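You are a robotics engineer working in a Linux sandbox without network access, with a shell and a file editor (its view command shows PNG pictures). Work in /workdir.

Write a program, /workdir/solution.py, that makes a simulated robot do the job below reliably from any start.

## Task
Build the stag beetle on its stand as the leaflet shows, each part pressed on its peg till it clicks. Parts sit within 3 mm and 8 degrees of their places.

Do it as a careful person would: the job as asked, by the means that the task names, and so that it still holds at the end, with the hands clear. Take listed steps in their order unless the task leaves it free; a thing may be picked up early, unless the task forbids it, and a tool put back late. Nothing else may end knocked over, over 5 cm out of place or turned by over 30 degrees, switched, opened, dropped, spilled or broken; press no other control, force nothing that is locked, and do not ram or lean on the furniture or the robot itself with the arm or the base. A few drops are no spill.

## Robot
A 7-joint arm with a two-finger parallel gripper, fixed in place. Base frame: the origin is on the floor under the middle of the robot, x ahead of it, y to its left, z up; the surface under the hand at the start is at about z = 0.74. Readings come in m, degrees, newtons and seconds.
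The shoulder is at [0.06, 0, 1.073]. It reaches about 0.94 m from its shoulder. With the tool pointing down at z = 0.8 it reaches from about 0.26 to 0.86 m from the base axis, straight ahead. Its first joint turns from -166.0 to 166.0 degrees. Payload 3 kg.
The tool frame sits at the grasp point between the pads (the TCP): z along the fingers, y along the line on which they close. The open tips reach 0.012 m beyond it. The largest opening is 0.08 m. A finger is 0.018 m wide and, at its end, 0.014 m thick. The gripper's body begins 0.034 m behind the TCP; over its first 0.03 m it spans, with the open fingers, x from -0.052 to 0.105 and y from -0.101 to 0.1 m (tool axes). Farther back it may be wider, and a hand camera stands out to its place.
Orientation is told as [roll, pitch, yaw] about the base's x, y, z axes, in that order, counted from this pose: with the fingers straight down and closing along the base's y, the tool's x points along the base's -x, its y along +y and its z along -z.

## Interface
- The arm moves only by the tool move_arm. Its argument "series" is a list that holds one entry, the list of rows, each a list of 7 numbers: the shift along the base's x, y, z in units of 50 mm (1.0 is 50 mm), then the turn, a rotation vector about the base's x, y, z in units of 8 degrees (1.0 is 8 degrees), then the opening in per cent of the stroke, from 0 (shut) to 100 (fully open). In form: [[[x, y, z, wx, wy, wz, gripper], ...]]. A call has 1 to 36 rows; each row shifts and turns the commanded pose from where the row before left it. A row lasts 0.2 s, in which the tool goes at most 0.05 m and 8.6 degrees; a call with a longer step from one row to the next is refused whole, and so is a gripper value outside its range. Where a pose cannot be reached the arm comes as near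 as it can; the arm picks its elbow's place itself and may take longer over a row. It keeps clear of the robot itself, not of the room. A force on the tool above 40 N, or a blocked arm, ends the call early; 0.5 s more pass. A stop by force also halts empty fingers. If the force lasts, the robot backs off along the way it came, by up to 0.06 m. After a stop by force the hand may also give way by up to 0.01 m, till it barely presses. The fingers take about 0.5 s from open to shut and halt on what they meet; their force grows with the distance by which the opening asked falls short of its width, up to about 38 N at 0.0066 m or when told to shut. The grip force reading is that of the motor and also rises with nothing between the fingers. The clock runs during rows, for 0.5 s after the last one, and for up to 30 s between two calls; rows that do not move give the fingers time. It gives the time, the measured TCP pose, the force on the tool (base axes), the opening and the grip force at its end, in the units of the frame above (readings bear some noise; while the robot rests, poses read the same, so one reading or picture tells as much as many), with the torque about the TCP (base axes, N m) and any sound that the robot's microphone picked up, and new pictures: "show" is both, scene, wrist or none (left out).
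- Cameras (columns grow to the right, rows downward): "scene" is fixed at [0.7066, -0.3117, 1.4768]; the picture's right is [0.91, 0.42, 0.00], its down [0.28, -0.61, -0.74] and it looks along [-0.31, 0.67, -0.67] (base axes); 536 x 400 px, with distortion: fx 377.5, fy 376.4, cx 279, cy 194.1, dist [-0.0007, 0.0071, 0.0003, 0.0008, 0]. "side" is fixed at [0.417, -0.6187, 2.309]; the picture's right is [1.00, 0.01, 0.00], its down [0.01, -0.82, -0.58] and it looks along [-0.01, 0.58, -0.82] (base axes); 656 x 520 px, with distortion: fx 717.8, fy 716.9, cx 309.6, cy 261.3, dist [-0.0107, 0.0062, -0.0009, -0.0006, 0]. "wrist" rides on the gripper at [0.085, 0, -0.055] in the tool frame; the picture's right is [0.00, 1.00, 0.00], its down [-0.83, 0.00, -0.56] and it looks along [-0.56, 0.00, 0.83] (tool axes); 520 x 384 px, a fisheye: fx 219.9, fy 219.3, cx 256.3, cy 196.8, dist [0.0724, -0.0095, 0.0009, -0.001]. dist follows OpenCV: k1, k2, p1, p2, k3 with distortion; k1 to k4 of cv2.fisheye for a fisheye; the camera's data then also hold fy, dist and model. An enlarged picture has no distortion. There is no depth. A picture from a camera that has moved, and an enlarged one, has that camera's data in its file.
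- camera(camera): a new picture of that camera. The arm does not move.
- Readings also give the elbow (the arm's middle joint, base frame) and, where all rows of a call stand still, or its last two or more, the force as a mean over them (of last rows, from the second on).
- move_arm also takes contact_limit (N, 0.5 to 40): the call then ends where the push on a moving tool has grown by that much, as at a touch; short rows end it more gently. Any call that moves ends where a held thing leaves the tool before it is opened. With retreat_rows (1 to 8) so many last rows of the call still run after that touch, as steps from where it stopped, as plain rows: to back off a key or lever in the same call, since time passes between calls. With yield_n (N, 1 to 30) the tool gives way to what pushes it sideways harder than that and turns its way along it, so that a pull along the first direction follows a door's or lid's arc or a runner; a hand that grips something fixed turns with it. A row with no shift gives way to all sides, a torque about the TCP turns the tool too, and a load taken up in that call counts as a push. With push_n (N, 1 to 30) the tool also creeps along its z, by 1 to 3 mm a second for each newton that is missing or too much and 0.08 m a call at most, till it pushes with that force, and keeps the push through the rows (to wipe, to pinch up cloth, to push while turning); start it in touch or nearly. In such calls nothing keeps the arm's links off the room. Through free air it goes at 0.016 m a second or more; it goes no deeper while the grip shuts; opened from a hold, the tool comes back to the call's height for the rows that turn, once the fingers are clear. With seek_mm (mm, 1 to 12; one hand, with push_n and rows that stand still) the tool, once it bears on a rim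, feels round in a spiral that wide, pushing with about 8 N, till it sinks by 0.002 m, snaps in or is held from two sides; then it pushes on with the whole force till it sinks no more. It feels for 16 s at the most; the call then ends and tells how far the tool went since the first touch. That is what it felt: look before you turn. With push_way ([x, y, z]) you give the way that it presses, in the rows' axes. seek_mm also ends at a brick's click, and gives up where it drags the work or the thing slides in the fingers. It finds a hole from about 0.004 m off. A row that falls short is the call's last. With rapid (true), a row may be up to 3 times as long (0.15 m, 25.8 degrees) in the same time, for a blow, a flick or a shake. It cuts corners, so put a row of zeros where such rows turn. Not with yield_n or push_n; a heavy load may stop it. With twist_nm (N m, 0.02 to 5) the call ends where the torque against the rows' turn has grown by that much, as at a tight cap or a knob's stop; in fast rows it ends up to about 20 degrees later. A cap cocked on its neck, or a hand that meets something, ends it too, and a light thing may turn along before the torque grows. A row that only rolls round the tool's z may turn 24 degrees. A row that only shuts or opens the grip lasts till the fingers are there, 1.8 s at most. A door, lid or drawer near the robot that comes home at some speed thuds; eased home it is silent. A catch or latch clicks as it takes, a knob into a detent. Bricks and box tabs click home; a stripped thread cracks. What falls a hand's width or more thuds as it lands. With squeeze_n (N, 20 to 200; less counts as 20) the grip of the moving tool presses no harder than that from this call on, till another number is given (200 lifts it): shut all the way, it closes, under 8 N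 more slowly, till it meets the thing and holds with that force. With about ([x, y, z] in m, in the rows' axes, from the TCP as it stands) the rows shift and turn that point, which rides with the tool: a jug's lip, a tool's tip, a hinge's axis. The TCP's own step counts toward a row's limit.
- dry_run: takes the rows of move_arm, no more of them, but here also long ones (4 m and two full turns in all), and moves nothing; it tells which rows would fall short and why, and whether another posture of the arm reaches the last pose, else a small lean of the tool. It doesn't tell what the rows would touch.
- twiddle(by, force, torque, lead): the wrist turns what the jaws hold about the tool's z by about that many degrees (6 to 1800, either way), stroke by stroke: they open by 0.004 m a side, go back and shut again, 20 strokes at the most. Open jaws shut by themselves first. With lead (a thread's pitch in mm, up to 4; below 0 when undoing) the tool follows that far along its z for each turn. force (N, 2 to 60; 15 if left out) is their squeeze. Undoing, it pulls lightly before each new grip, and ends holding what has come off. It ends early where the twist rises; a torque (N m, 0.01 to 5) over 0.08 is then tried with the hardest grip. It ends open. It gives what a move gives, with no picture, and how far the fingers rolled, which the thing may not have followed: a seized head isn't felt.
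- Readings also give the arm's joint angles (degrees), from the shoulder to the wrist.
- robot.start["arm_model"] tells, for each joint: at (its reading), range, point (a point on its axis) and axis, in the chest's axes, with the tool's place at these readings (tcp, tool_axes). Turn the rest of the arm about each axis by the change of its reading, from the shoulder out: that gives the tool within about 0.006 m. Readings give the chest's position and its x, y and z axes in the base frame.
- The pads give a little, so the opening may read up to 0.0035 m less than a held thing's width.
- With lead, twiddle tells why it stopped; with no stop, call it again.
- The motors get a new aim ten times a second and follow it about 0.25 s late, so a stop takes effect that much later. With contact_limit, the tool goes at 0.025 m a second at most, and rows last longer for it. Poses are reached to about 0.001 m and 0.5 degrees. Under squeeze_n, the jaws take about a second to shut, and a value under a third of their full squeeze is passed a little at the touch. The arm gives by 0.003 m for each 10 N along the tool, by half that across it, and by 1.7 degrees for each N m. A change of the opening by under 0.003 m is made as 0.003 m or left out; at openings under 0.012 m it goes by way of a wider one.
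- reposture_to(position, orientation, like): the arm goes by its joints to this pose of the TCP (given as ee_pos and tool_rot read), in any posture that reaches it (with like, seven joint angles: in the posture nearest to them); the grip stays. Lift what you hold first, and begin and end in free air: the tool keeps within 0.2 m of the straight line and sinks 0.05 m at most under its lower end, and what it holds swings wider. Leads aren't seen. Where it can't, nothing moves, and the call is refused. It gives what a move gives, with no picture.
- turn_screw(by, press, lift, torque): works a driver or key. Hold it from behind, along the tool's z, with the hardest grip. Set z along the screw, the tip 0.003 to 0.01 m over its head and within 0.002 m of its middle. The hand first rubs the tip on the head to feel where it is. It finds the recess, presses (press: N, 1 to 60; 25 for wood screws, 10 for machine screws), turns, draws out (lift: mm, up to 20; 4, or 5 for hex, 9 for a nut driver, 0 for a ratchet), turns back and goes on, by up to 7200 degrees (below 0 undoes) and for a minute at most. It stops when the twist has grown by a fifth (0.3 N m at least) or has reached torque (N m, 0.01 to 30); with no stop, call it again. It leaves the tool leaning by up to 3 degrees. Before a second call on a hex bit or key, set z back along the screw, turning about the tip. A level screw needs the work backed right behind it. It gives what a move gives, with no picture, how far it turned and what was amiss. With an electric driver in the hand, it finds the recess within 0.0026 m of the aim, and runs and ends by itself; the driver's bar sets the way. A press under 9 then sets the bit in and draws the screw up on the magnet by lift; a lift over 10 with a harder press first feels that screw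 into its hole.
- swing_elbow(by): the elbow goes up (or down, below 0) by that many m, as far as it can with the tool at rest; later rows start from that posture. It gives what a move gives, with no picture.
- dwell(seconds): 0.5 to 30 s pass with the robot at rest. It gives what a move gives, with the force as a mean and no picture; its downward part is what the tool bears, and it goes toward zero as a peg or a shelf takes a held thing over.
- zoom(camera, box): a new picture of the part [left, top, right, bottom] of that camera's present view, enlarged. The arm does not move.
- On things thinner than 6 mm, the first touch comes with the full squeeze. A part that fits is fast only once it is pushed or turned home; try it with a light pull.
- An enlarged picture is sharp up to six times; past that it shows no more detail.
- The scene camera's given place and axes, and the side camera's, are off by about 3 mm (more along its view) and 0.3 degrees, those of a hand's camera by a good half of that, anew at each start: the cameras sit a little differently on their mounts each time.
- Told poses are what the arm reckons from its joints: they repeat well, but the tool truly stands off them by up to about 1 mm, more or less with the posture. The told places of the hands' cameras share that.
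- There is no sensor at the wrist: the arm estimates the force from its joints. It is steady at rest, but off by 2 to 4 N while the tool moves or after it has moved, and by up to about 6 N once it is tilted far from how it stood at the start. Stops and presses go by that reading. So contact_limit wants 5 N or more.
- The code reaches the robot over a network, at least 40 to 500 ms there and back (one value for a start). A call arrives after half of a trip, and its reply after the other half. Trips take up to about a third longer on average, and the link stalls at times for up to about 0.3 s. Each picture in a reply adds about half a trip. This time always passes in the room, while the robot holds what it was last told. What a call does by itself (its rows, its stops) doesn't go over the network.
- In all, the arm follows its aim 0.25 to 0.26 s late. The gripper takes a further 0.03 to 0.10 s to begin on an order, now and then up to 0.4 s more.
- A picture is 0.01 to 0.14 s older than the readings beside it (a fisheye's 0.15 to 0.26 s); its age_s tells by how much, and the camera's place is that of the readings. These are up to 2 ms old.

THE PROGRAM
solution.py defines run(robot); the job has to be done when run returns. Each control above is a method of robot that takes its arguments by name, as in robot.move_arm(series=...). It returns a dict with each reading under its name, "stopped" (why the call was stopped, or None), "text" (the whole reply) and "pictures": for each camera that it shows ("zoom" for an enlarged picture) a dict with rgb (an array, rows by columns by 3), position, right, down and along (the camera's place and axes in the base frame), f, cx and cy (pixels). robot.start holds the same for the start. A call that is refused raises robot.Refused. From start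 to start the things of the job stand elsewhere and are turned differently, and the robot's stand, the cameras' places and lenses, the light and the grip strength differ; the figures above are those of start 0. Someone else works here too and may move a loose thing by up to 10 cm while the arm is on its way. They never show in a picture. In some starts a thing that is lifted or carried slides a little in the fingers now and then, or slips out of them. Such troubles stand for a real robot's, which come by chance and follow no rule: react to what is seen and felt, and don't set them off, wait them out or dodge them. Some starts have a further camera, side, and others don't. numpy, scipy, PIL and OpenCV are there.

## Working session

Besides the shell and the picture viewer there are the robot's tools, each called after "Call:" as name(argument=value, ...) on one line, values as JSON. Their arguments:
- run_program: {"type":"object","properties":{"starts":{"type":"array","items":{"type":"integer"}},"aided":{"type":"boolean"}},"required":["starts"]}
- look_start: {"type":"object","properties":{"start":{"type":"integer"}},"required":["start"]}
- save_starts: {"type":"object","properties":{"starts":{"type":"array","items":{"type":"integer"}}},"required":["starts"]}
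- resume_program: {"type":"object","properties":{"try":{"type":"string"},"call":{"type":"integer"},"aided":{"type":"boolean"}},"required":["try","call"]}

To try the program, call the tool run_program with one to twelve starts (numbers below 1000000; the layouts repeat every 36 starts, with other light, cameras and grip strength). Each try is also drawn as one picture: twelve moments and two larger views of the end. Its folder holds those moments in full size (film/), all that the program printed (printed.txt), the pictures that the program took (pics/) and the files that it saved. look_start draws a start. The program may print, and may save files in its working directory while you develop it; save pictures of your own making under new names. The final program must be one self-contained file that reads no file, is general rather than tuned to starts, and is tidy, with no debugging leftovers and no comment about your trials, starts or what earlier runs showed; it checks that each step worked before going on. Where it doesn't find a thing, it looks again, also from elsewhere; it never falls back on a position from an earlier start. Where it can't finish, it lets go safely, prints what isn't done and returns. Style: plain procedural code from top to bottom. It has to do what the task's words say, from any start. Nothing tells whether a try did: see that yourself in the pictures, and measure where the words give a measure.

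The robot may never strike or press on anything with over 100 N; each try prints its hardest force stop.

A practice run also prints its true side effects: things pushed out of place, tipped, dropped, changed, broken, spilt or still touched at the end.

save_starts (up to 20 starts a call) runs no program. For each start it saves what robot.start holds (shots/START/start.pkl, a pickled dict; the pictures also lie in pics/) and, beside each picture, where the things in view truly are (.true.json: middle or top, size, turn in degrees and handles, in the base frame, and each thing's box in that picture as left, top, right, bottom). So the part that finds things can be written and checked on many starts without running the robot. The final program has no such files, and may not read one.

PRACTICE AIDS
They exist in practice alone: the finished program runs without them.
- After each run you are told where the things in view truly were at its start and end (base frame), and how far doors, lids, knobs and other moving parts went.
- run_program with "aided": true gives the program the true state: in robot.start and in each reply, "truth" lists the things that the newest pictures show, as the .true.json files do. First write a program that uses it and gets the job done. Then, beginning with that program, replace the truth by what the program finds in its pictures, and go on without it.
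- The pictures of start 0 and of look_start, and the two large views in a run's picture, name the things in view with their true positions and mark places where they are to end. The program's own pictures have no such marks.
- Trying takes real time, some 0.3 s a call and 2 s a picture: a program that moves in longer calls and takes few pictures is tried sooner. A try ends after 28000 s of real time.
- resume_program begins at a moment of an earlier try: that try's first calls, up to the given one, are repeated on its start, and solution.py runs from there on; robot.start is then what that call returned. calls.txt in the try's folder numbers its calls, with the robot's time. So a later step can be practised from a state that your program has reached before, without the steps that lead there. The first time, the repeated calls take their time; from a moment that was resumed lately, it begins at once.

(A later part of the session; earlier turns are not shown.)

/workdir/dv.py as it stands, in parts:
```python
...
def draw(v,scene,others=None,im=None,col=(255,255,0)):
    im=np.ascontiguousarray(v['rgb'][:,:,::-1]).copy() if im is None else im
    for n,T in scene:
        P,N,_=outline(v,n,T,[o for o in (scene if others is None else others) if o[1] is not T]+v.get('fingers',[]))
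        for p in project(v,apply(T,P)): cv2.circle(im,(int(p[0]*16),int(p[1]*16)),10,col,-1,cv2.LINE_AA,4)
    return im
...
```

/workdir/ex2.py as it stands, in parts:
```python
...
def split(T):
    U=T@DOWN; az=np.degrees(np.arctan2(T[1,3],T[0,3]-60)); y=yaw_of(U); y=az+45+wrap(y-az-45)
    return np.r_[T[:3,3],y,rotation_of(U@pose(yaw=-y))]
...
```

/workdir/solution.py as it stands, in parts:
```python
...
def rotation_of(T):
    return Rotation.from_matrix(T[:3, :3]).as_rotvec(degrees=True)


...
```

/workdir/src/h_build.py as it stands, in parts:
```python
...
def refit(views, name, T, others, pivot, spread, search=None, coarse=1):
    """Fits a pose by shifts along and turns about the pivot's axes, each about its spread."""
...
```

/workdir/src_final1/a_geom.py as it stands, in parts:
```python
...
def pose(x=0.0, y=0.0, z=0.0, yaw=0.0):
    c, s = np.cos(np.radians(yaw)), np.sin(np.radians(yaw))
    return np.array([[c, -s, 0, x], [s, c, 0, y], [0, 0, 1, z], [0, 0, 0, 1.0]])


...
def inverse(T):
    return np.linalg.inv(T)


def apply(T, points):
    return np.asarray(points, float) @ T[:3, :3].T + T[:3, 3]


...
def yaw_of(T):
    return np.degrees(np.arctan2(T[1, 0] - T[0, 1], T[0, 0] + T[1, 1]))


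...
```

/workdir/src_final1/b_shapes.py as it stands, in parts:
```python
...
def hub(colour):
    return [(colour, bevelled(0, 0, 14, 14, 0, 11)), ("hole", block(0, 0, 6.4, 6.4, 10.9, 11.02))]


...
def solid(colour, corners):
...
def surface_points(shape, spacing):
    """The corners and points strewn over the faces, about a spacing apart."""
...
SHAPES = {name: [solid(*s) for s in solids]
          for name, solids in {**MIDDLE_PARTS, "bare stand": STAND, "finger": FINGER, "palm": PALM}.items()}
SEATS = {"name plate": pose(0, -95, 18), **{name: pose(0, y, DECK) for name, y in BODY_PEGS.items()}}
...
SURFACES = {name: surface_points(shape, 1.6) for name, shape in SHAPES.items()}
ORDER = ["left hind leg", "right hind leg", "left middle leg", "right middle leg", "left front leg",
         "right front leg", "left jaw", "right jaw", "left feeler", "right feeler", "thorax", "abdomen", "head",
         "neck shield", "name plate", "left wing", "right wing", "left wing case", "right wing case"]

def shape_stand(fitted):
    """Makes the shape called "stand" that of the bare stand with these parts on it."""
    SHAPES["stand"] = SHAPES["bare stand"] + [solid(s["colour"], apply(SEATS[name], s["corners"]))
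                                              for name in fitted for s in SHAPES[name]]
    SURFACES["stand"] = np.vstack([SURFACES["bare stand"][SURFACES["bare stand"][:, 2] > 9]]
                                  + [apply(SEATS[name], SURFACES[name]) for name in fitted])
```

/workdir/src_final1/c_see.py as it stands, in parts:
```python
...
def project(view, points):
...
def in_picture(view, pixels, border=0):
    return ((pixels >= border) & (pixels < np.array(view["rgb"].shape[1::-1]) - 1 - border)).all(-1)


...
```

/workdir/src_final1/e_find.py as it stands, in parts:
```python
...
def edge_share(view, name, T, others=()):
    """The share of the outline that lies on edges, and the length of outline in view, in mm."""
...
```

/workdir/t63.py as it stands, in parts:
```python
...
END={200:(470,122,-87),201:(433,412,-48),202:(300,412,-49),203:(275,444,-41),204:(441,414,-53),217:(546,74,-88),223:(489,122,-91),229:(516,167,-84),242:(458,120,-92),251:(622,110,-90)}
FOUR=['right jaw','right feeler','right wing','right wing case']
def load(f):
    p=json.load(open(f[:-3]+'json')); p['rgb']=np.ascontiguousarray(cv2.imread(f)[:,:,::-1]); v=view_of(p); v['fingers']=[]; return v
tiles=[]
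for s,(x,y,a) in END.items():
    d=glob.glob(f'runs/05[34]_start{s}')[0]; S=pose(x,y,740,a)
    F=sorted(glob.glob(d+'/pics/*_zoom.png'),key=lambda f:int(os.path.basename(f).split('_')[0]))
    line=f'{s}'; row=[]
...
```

View /workdir/v/four.png

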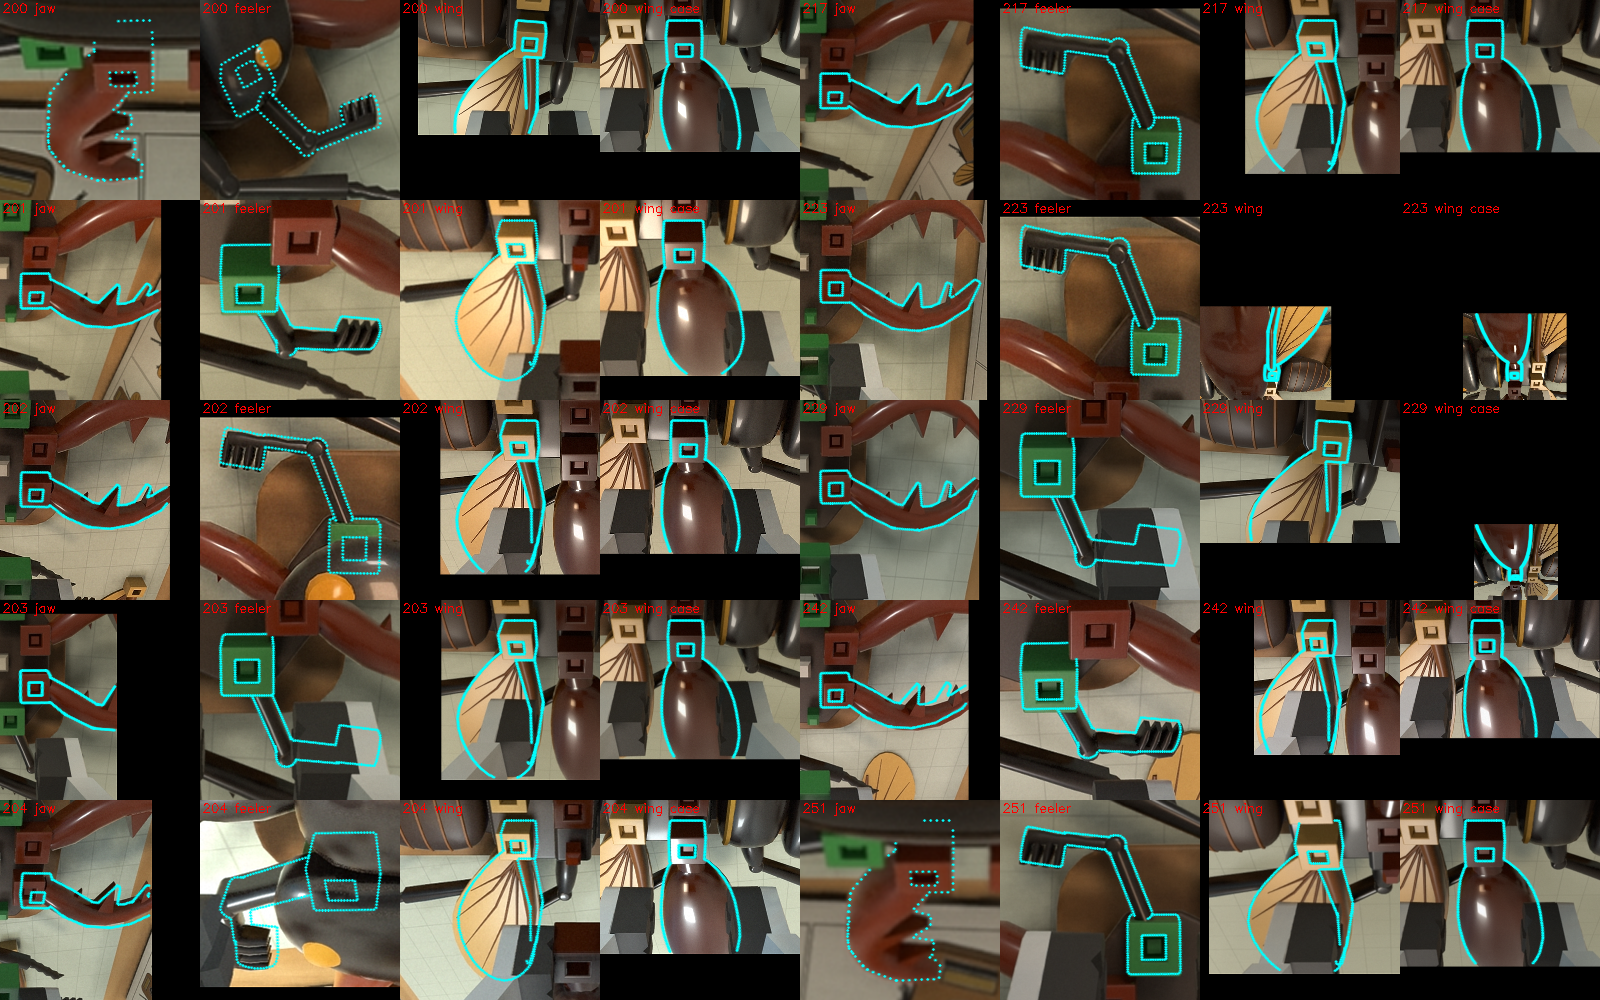

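View /workdir/v/ends.png

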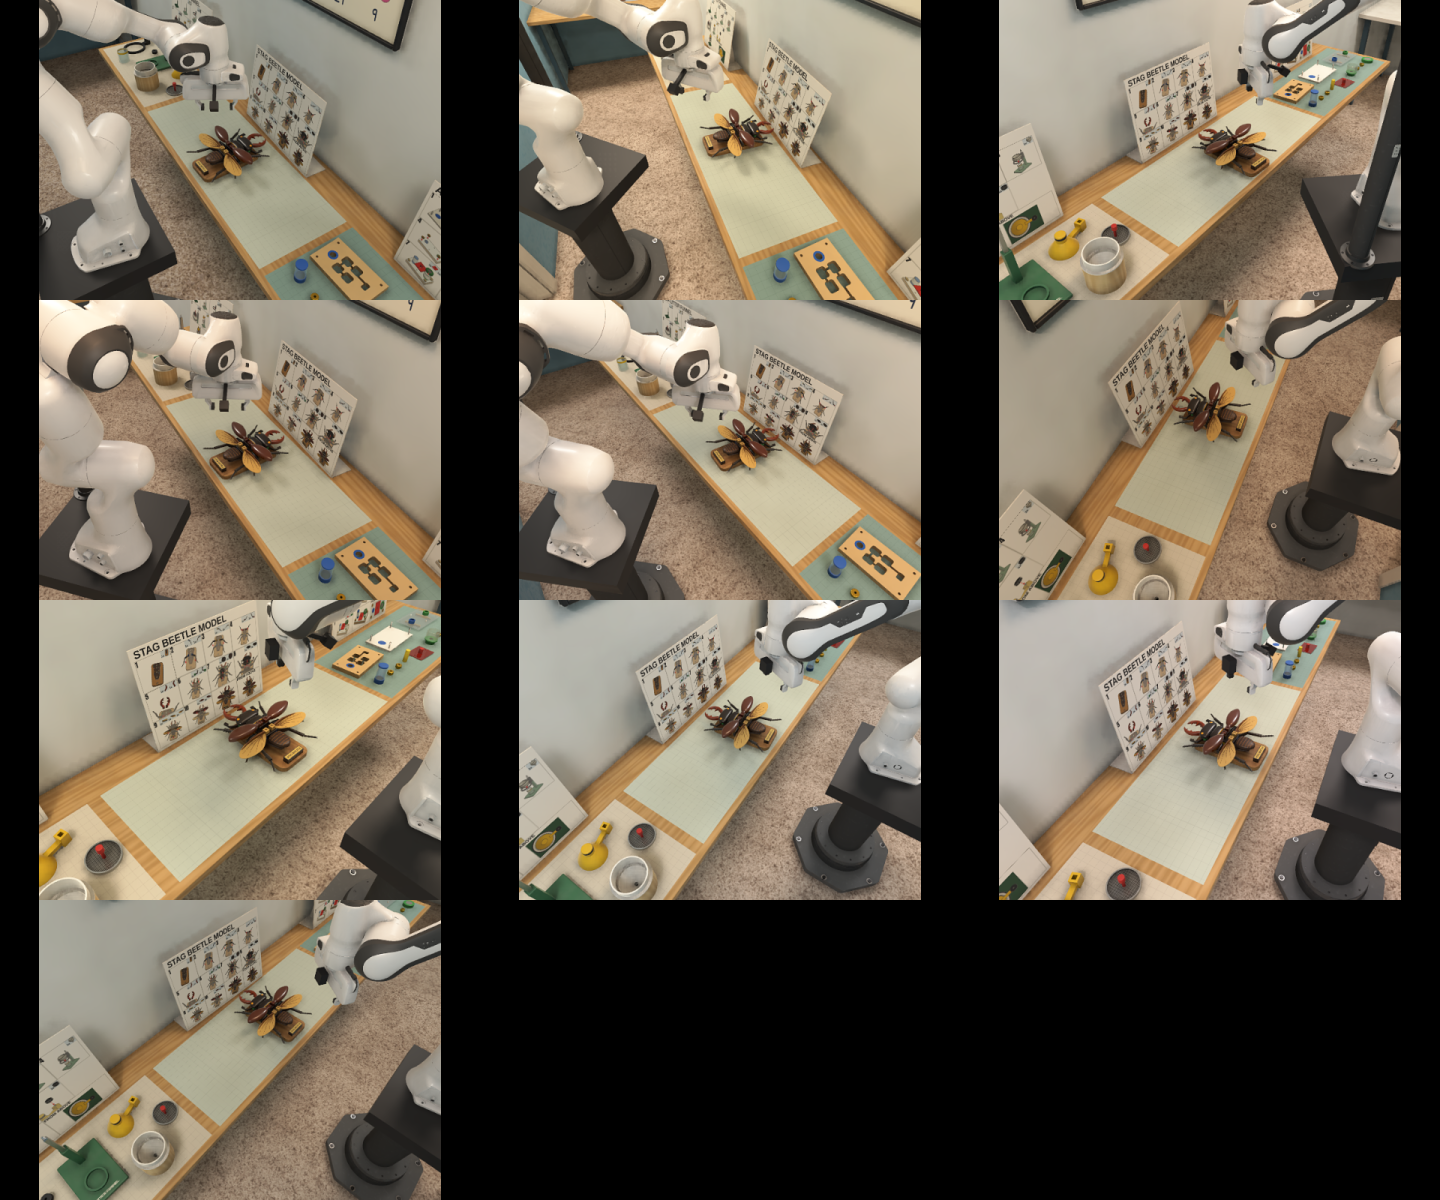

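```bash
cd /workdir && cat > t64.py <<'EOF'
exec(open('t63.py').read().split("tiles=[]")[0])
SHAPES['hub']=[solid(*s) for s in hub('rust')]; SURFACES['hub']=surface_points(SHAPES['hub'],1.6)
def hubfit(v,name,S):
    seat=S@SEATS[name]
    U=refit([v],'stand',S,[(name,seat)],seat,(3,3,1,.2,.2,1),(4,4,0,0,0,2)); seat=U@SEATS[name]
    O=[('stand',U)]
    T=refit([v],'hub',seat,O,seat,(3,3,0.01,.01,.01,5),(5,5,0,0,0,8))
    return U,T,inverse(seat)@T,edge_share(v,'hub',T,O)[0],edge_share(v,'stand',U,[(name,seat)])[0]
tiles=[]
for s,(x,y,a) in END.items():
    d=glob.glob(f'runs/05[34]_start{s}')[0]; S=pose(x,y,740,a)
    F=sorted(glob.glob(d+'/pics/*_zoom.png'),key=lambda f:int(os.path.basename(f).split('_')[0]))
    shape_stand(ORDER[:18]); v=load(F[-1]); U,T,D,sh,ss=hubfit(v,'right wing case',S)
    print(s,'case hub',D[:2,3].round(1),'yaw',round(yaw_of(D),1),'fit',round(sh,2),'stand fit',round(ss,2))
    im=draw(v,[('hub',U@SEATS['right wing case']),('hub',U@SEATS['left wing case'])]); c=project(v,apply(U,(0,22,72))); k=v['f']/np.linalg.norm(apply(U,(0,22,72))-v['pose'][:3,3]); z=300/(56*k)
    im=cv2.warpAffine(im,np.array([[z,0,150-z*c[0]],[0,z,150-z*c[1]]]),(300,300),flags=cv2.INTER_CUBIC); cv2.putText(im,str(s),(2,14),0,.5,(0,0,255)); tiles.append(im)
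    if s==204:
        shape_stand([n for n in ORDER[:12] if n!='right jaw'])
        for k,f in enumerate(F):
            v=load(f)
            if k>len(F)-80 and in_picture(v,project(v,apply(S@SEATS['right jaw'],SURFACES['hub'][::5]))).mean()>.9:
                U,T,D,sh,ss=hubfit(v,'right jaw',S); print('   jaw pic',k,'of',len(F),D[:2,3].round(1),round(yaw_of(D),1),round(sh,2),round(ss,2))
cv2.imwrite('v/hubs.png',np.vstack([np.hstack(tiles[:5]),np.hstack(tiles[5:])]))
rows=[]
for s,ks in {200:(95,124,136),201:(50,),202:(134,),203:(75,111,147),204:(27,),217:(31,),229:(23,107),251:(46,102,108)}.items():
    d=glob.glob(f'runs/05[34]_start{s}')[0]; F=sorted(glob.glob(d+'/pics/*_zoom.png'),key=lambda f:int(os.path.basename(f).split('_')[0]))
    L=[l.split() for l in open(d+'/calls.txt') if l[0].isdigit()]; Z=[i for i,l in enumerate(L) if l[3]=='zoom']; assert len(Z)==len(F)
    for k in ks:
        print(s,k,'moves between pictures',np.diff(Z[k-4:k+5])-1)
        r=[]
        for j in (k-2,k-1,k,k+1):
            im=cv2.resize(cv2.imread(F[j]),(200,160),interpolation=cv2.INTER_AREA); cv2.putText(im,f'{s}:{j}',(2,14),0,.5,(0,0,255)); r.append(im)
        rows.append(np.hstack(r))
rows.append(rows[0]*0); cv2.imwrite('v/srch.png',np.hstack([np.vstack(rows[:8]),np.vstack(rows[8:16])]))
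EOF
timeout 560 python3 t64.py
```

```text
200 case hub [-3.7 -0.1] yaw -1.7 fit 0.75 stand fit 0.74
201 case hub [-0.1  0.3] yaw -0.5 fit 0.79 stand fit 0.67
202 case hub [-3.5 -0.4] yaw 2.2 fit 0.76 stand fit 0.68
203 case hub [-4.  -0.4] yaw -0.0 fit 0.71 stand fit 0.68
204 case hub [-2.9  0.4] yaw 3.0 fit 0.77 stand fit 0.66
   jaw pic 75 of 153 [-3.4 -4. ] -1.0 0.26 0.19
   jaw pic 76 of 153 [3.8 3.7] -0.5 0.39 0.18
   jaw pic 77 of 153 [ 1.9 -2.6] 0.9 0.63 0.23
   jaw pic 78 of 153 [ 1.5 -2.9] -3.1 0.71 0.24
   jaw pic 81 of 153 [ 1.5 -4.5] -0.5 0.86 0.23
   jaw pic 82 of 153 [ 1.5 -3.2] -0.1 0.81 0.23
   jaw pic 83 of 153 [0.8 0.3] -1.5 0.38 0.23
   jaw pic 84 of 153 [ 2.2 -5. ] -0.9 0.86 0.3
   jaw pic 89 of 153 [-2.1 -4.3] 1.8 0.89 0.26
   jaw pic 90 of 153 [-1.  -4.2] 1.2 0.83 0.24
   jaw pic 91 of 153 [-3.8  6. ] -0.8 0.31 0.2
   jaw pic 92 of 153 [-5.  -4.2] 0.9 0.69 0.31
   jaw pic 101 of 153 [ 0.9 -0.1] -0.8 0.46 0.27
   jaw pic 107 of 153 [-1.   4.1] -0.5 0.15 0.2
   jaw pic 108 of 153 [0.5 4. ] 0.0 0.25 0.23
   jaw pic 109 of 153 [-0.5  1.1] 1.0 0.27 0.23
   jaw pic 110 of 153 [-0.4 -3.9] -1.0 0.15 0.23
   jaw pic 111 of 153 [ 1.5 -0.3] 0.2 0.44 0.31
   jaw pic 112 of 153 [0. 0.] -0.0 0.0 0.21
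   jaw pic 115 of 153 [ 0.6 -0.3] 0.3 0.27 0.69
   jaw pic 116 of 153 [-0.6 -3.4] -2.5 0.21 0.37
   jaw pic 117 of 153 [ 1.5 -0.3] -3.0 0.31 0.32
   jaw pic 118 of 153 [-0.3  5.5] -0.4 0.21 0.41
   jaw pic 141 of 153 [ 0.  -2.7] 0.1 0.06 0.42
   jaw pic 149 of 153 [-0.3 -3.5] 0.4 0.14 0.35
217 case hub [-3.8 -0.2] yaw -1.6 fit 0.7 stand fit 0.66
223 case hub [0.2 0. ] yaw -0.1 fit 0.85 stand fit 0.73
229 case hub [-3.9  0.2] yaw 1.1 fit 0.68 stand fit 0.71
242 case hub [-3.2 -1.1] yaw 2.4 fit 0.54 stand fit 0.47
251 case hub [-0.4 -0.2] yaw 0.8 fit 0.79 stand fit 0.72
200 95 moves between pictures [5 1 1 5 1 1 1 1]
200 124 moves between pictures [4 4 1 3 1 1 1 1]
200 136 moves between pictures [3 3 8 3 1 1 1 1]
201 50 moves between pictures [ 4  3 10  3  1  1  1  1]
202 134 moves between pictures [6 1 1 5 1 1 1 1]
203 75 moves between pictures [2 9 1 5 1 1 1 1]
203 111 moves between pictures [1 1 9 3 1 1 1 1]
203 147 moves between pictures [1 5 1 5 1 1 1 1]
204 27 moves between pictures [1 6 1 4 1 1 1 1]
217 31 moves between pictures [3 8 1 3 1 1 1 1]
229 23 moves between pictures [3 9 1 3 1 1 1 1]
229 107 moves between pictures [6 1 1 5 1 1 1 1]
251 46 moves between pictures [ 3  3 10  3  1  1  1  2]
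251 102 moves between pictures [7 1 1 5 1 1 1 1]
251 108 moves between pictures [1 1 1 5 1 1 1 2]
```

View /workdir/v/hubs.png

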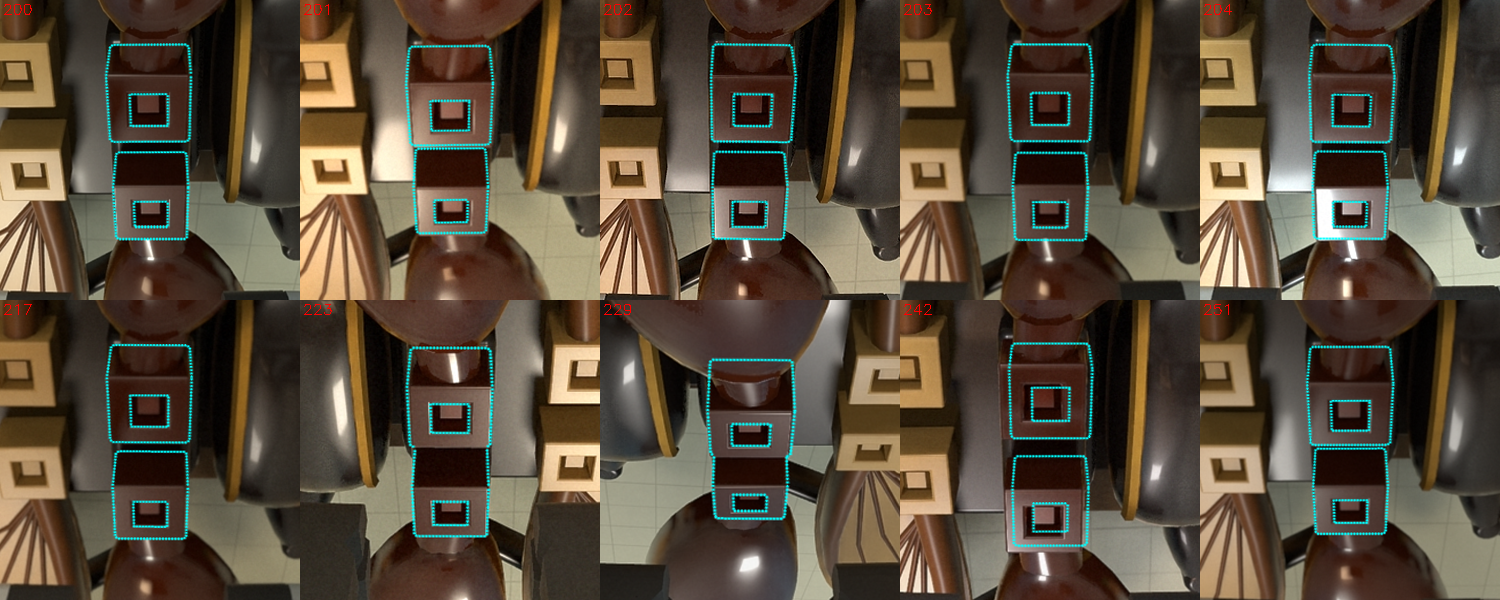

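View /workdir/v/srch.png

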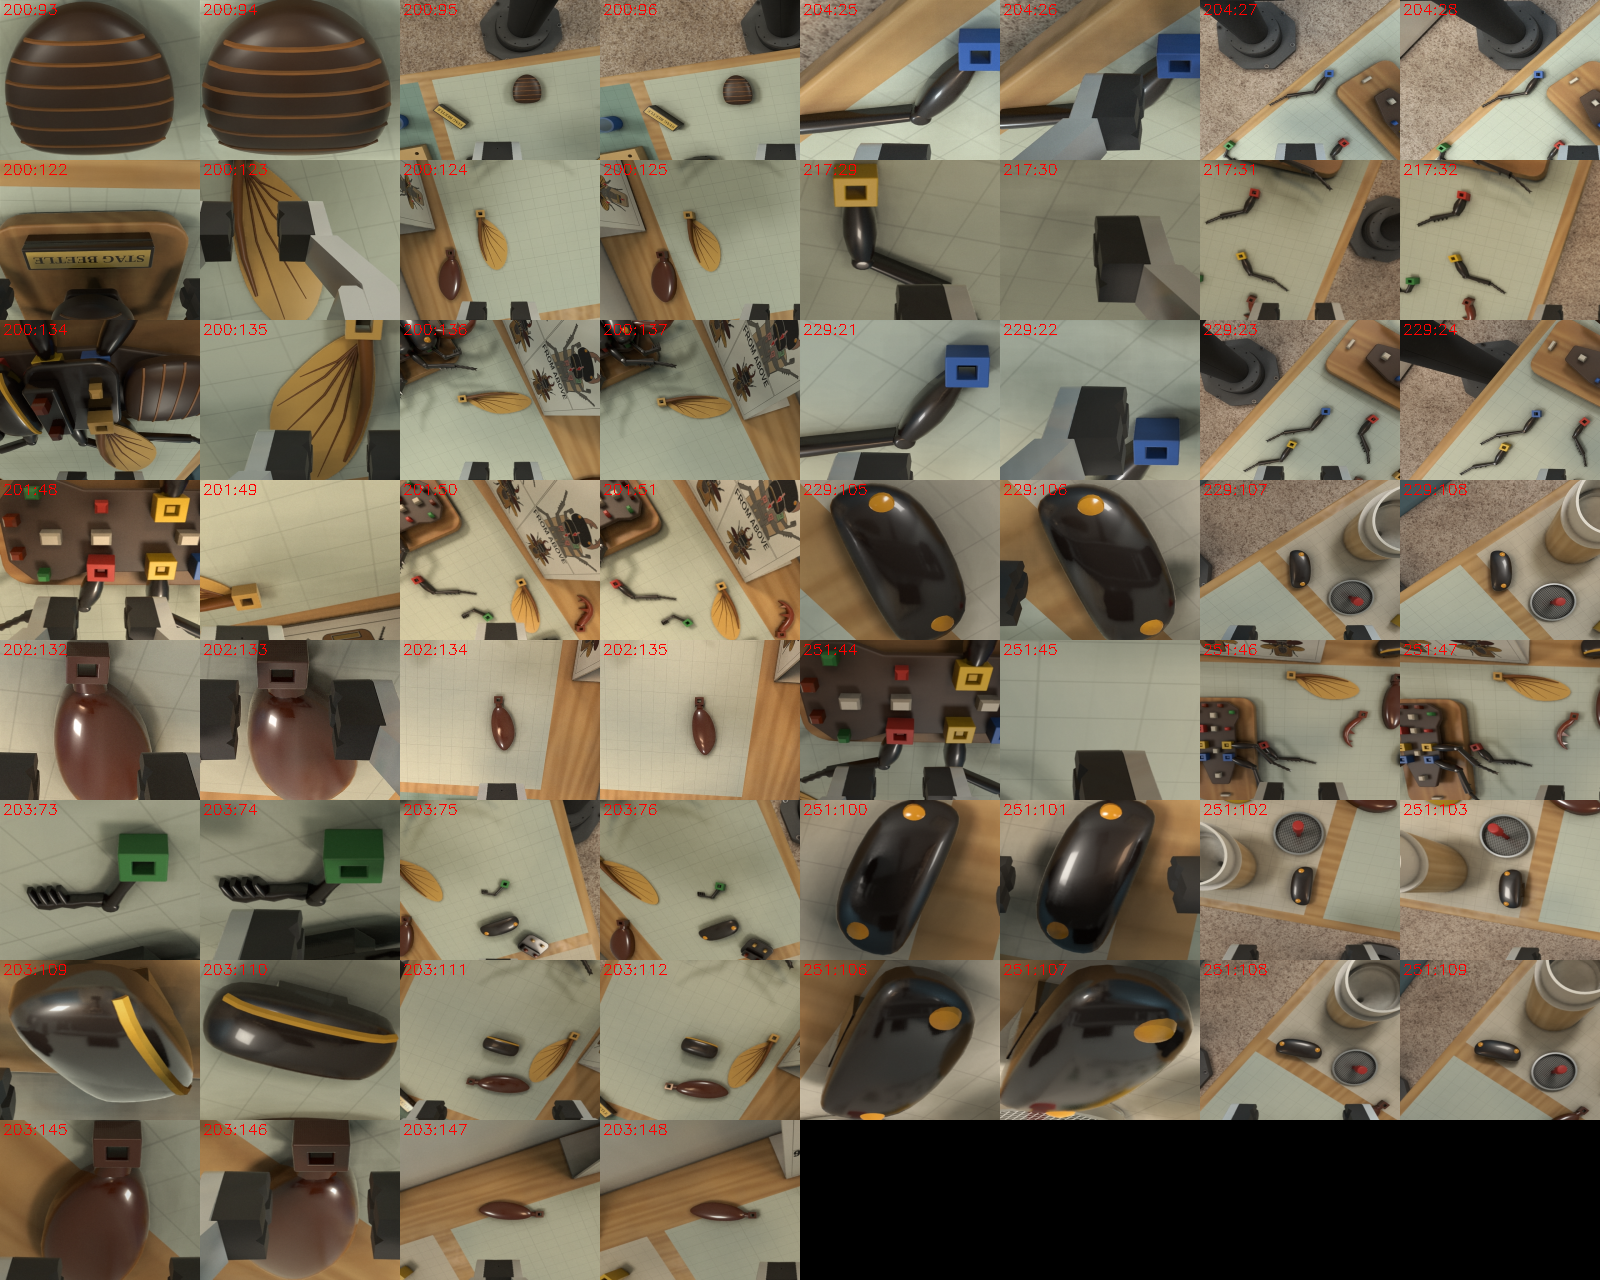

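```bash
cd /workdir && cat > t65.py <<'EOF'
exec(open('t64.py').read().split("def hubfit")[0])
for s,(x,y,a) in END.items():
    d=glob.glob(f'runs/05[34]_start{s}')[0]; S=pose(x,y,740,a)
    F=sorted(glob.glob(d+'/pics/*_zoom.png'),key=lambda f:int(os.path.basename(f).split('_')[0]))
    shape_stand(ORDER[:18]); v=load(F[-1]); name='right wing case'; seat=S@SEATS[name]
    U=refit([v],'stand',S,[(name,seat)],seat,(3,3,1,.2,.2,1),(4,4,0,0,0,2)); seat=U@SEATS[name]
    T=refit([v],'hub',seat,[('stand',U)],seat,(3,3,0.01,.01,.01,5)); D=inverse(seat)@T
    print(s,'case hub',D[:2,3].round(1),round(yaw_of(D),1),'fit',round(edge_share(v,'hub',T,[('stand',U)])[0],2))
    if s==204:
        name='right jaw'; shape_stand([n for n in ORDER[:8] if n!=name])
        for k in (81,82,84,89,90):
            v=load(F[k]); seat=S@SEATS[name]
            C=[refit([v],'stand',S@pose(0,dy),[],seat,(3,3,1,.2,.2,1),(5,5,0,0,0,2)) for dy in range(-30,11,5)]
            U=max(C,key=lambda U:edge_share(v,'stand',U,[(name,U@SEATS[name])])[0]); seat=U@SEATS[name]
            T=refit([v],name,seat,[('stand',U)],seat,(3,3,0.01,3,3,5),(4,4,0,0,0,8)); D=inverse(seat)@T
            print('   jaw',k,'stand then',(inverse(S)@U)[:2,3].round(1),'standfit',round(edge_share(v,'stand',U,[(name,seat)])[0],2),'jaw',D[:2,3].round(1),round(np.linalg.norm(rotation_of(D)),1),round(edge_share(v,name,T,[('stand',U)])[0],2))
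EOF
timeout 560 python3 t65.py; md5sum solution.py runs/054_start251/solution.py runs/053_start200/solution.py
```

```text
200 case hub [-0.3 -0.2] 0.1 fit 0.84
201 case hub [-0.1  0.3] -0.4 fit 0.78
202 case hub [-0.2 -0.2] 1.1 fit 0.82
203 case hub [-0.3 -0.3] 1.0 fit 0.83
204 case hub [-0.2  0.5] 1.5 fit 0.76
   jaw 81 stand then [ 3.  -9.3] standfit 0.79 jaw [-0.   0.3] 1.6 0.88
   jaw 82 stand then [ 2.8 -9.3] standfit 0.7 jaw [0.1 0.5] 1.5 0.89
   jaw 84 stand then [ 2.8 -9.8] standfit 0.79 jaw [-0.   0.3] 1.0 0.89
   jaw 89 stand then [-3.6 -8.5] standfit 0.74 jaw [0.1 0.1] 0.7 0.85
   jaw 90 stand then [-3.3 -8.7] standfit 0.7 jaw [ 0.3 -0. ] 0.9 0.84
217 case hub [-0.1 -0.3] -0.1 fit 0.64
223 case hub [0.2 0. ] -0.0 fit 0.85
229 case hub [-0.1  0.2] 0.0 fit 0.6
242 case hub [ 0.2 -1. ] 1.1 fit 0.6
251 case hub [-0.5 -0.2] 0.5 fit 0.78
76352009787ef2e520f0ecf86897b4f9  solution.py
76352009787ef2e520f0ecf86897b4f9  runs/054_start251/solution.py
76352009787ef2e520f0ecf86897b4f9  runs/053_start200/solution.py
```

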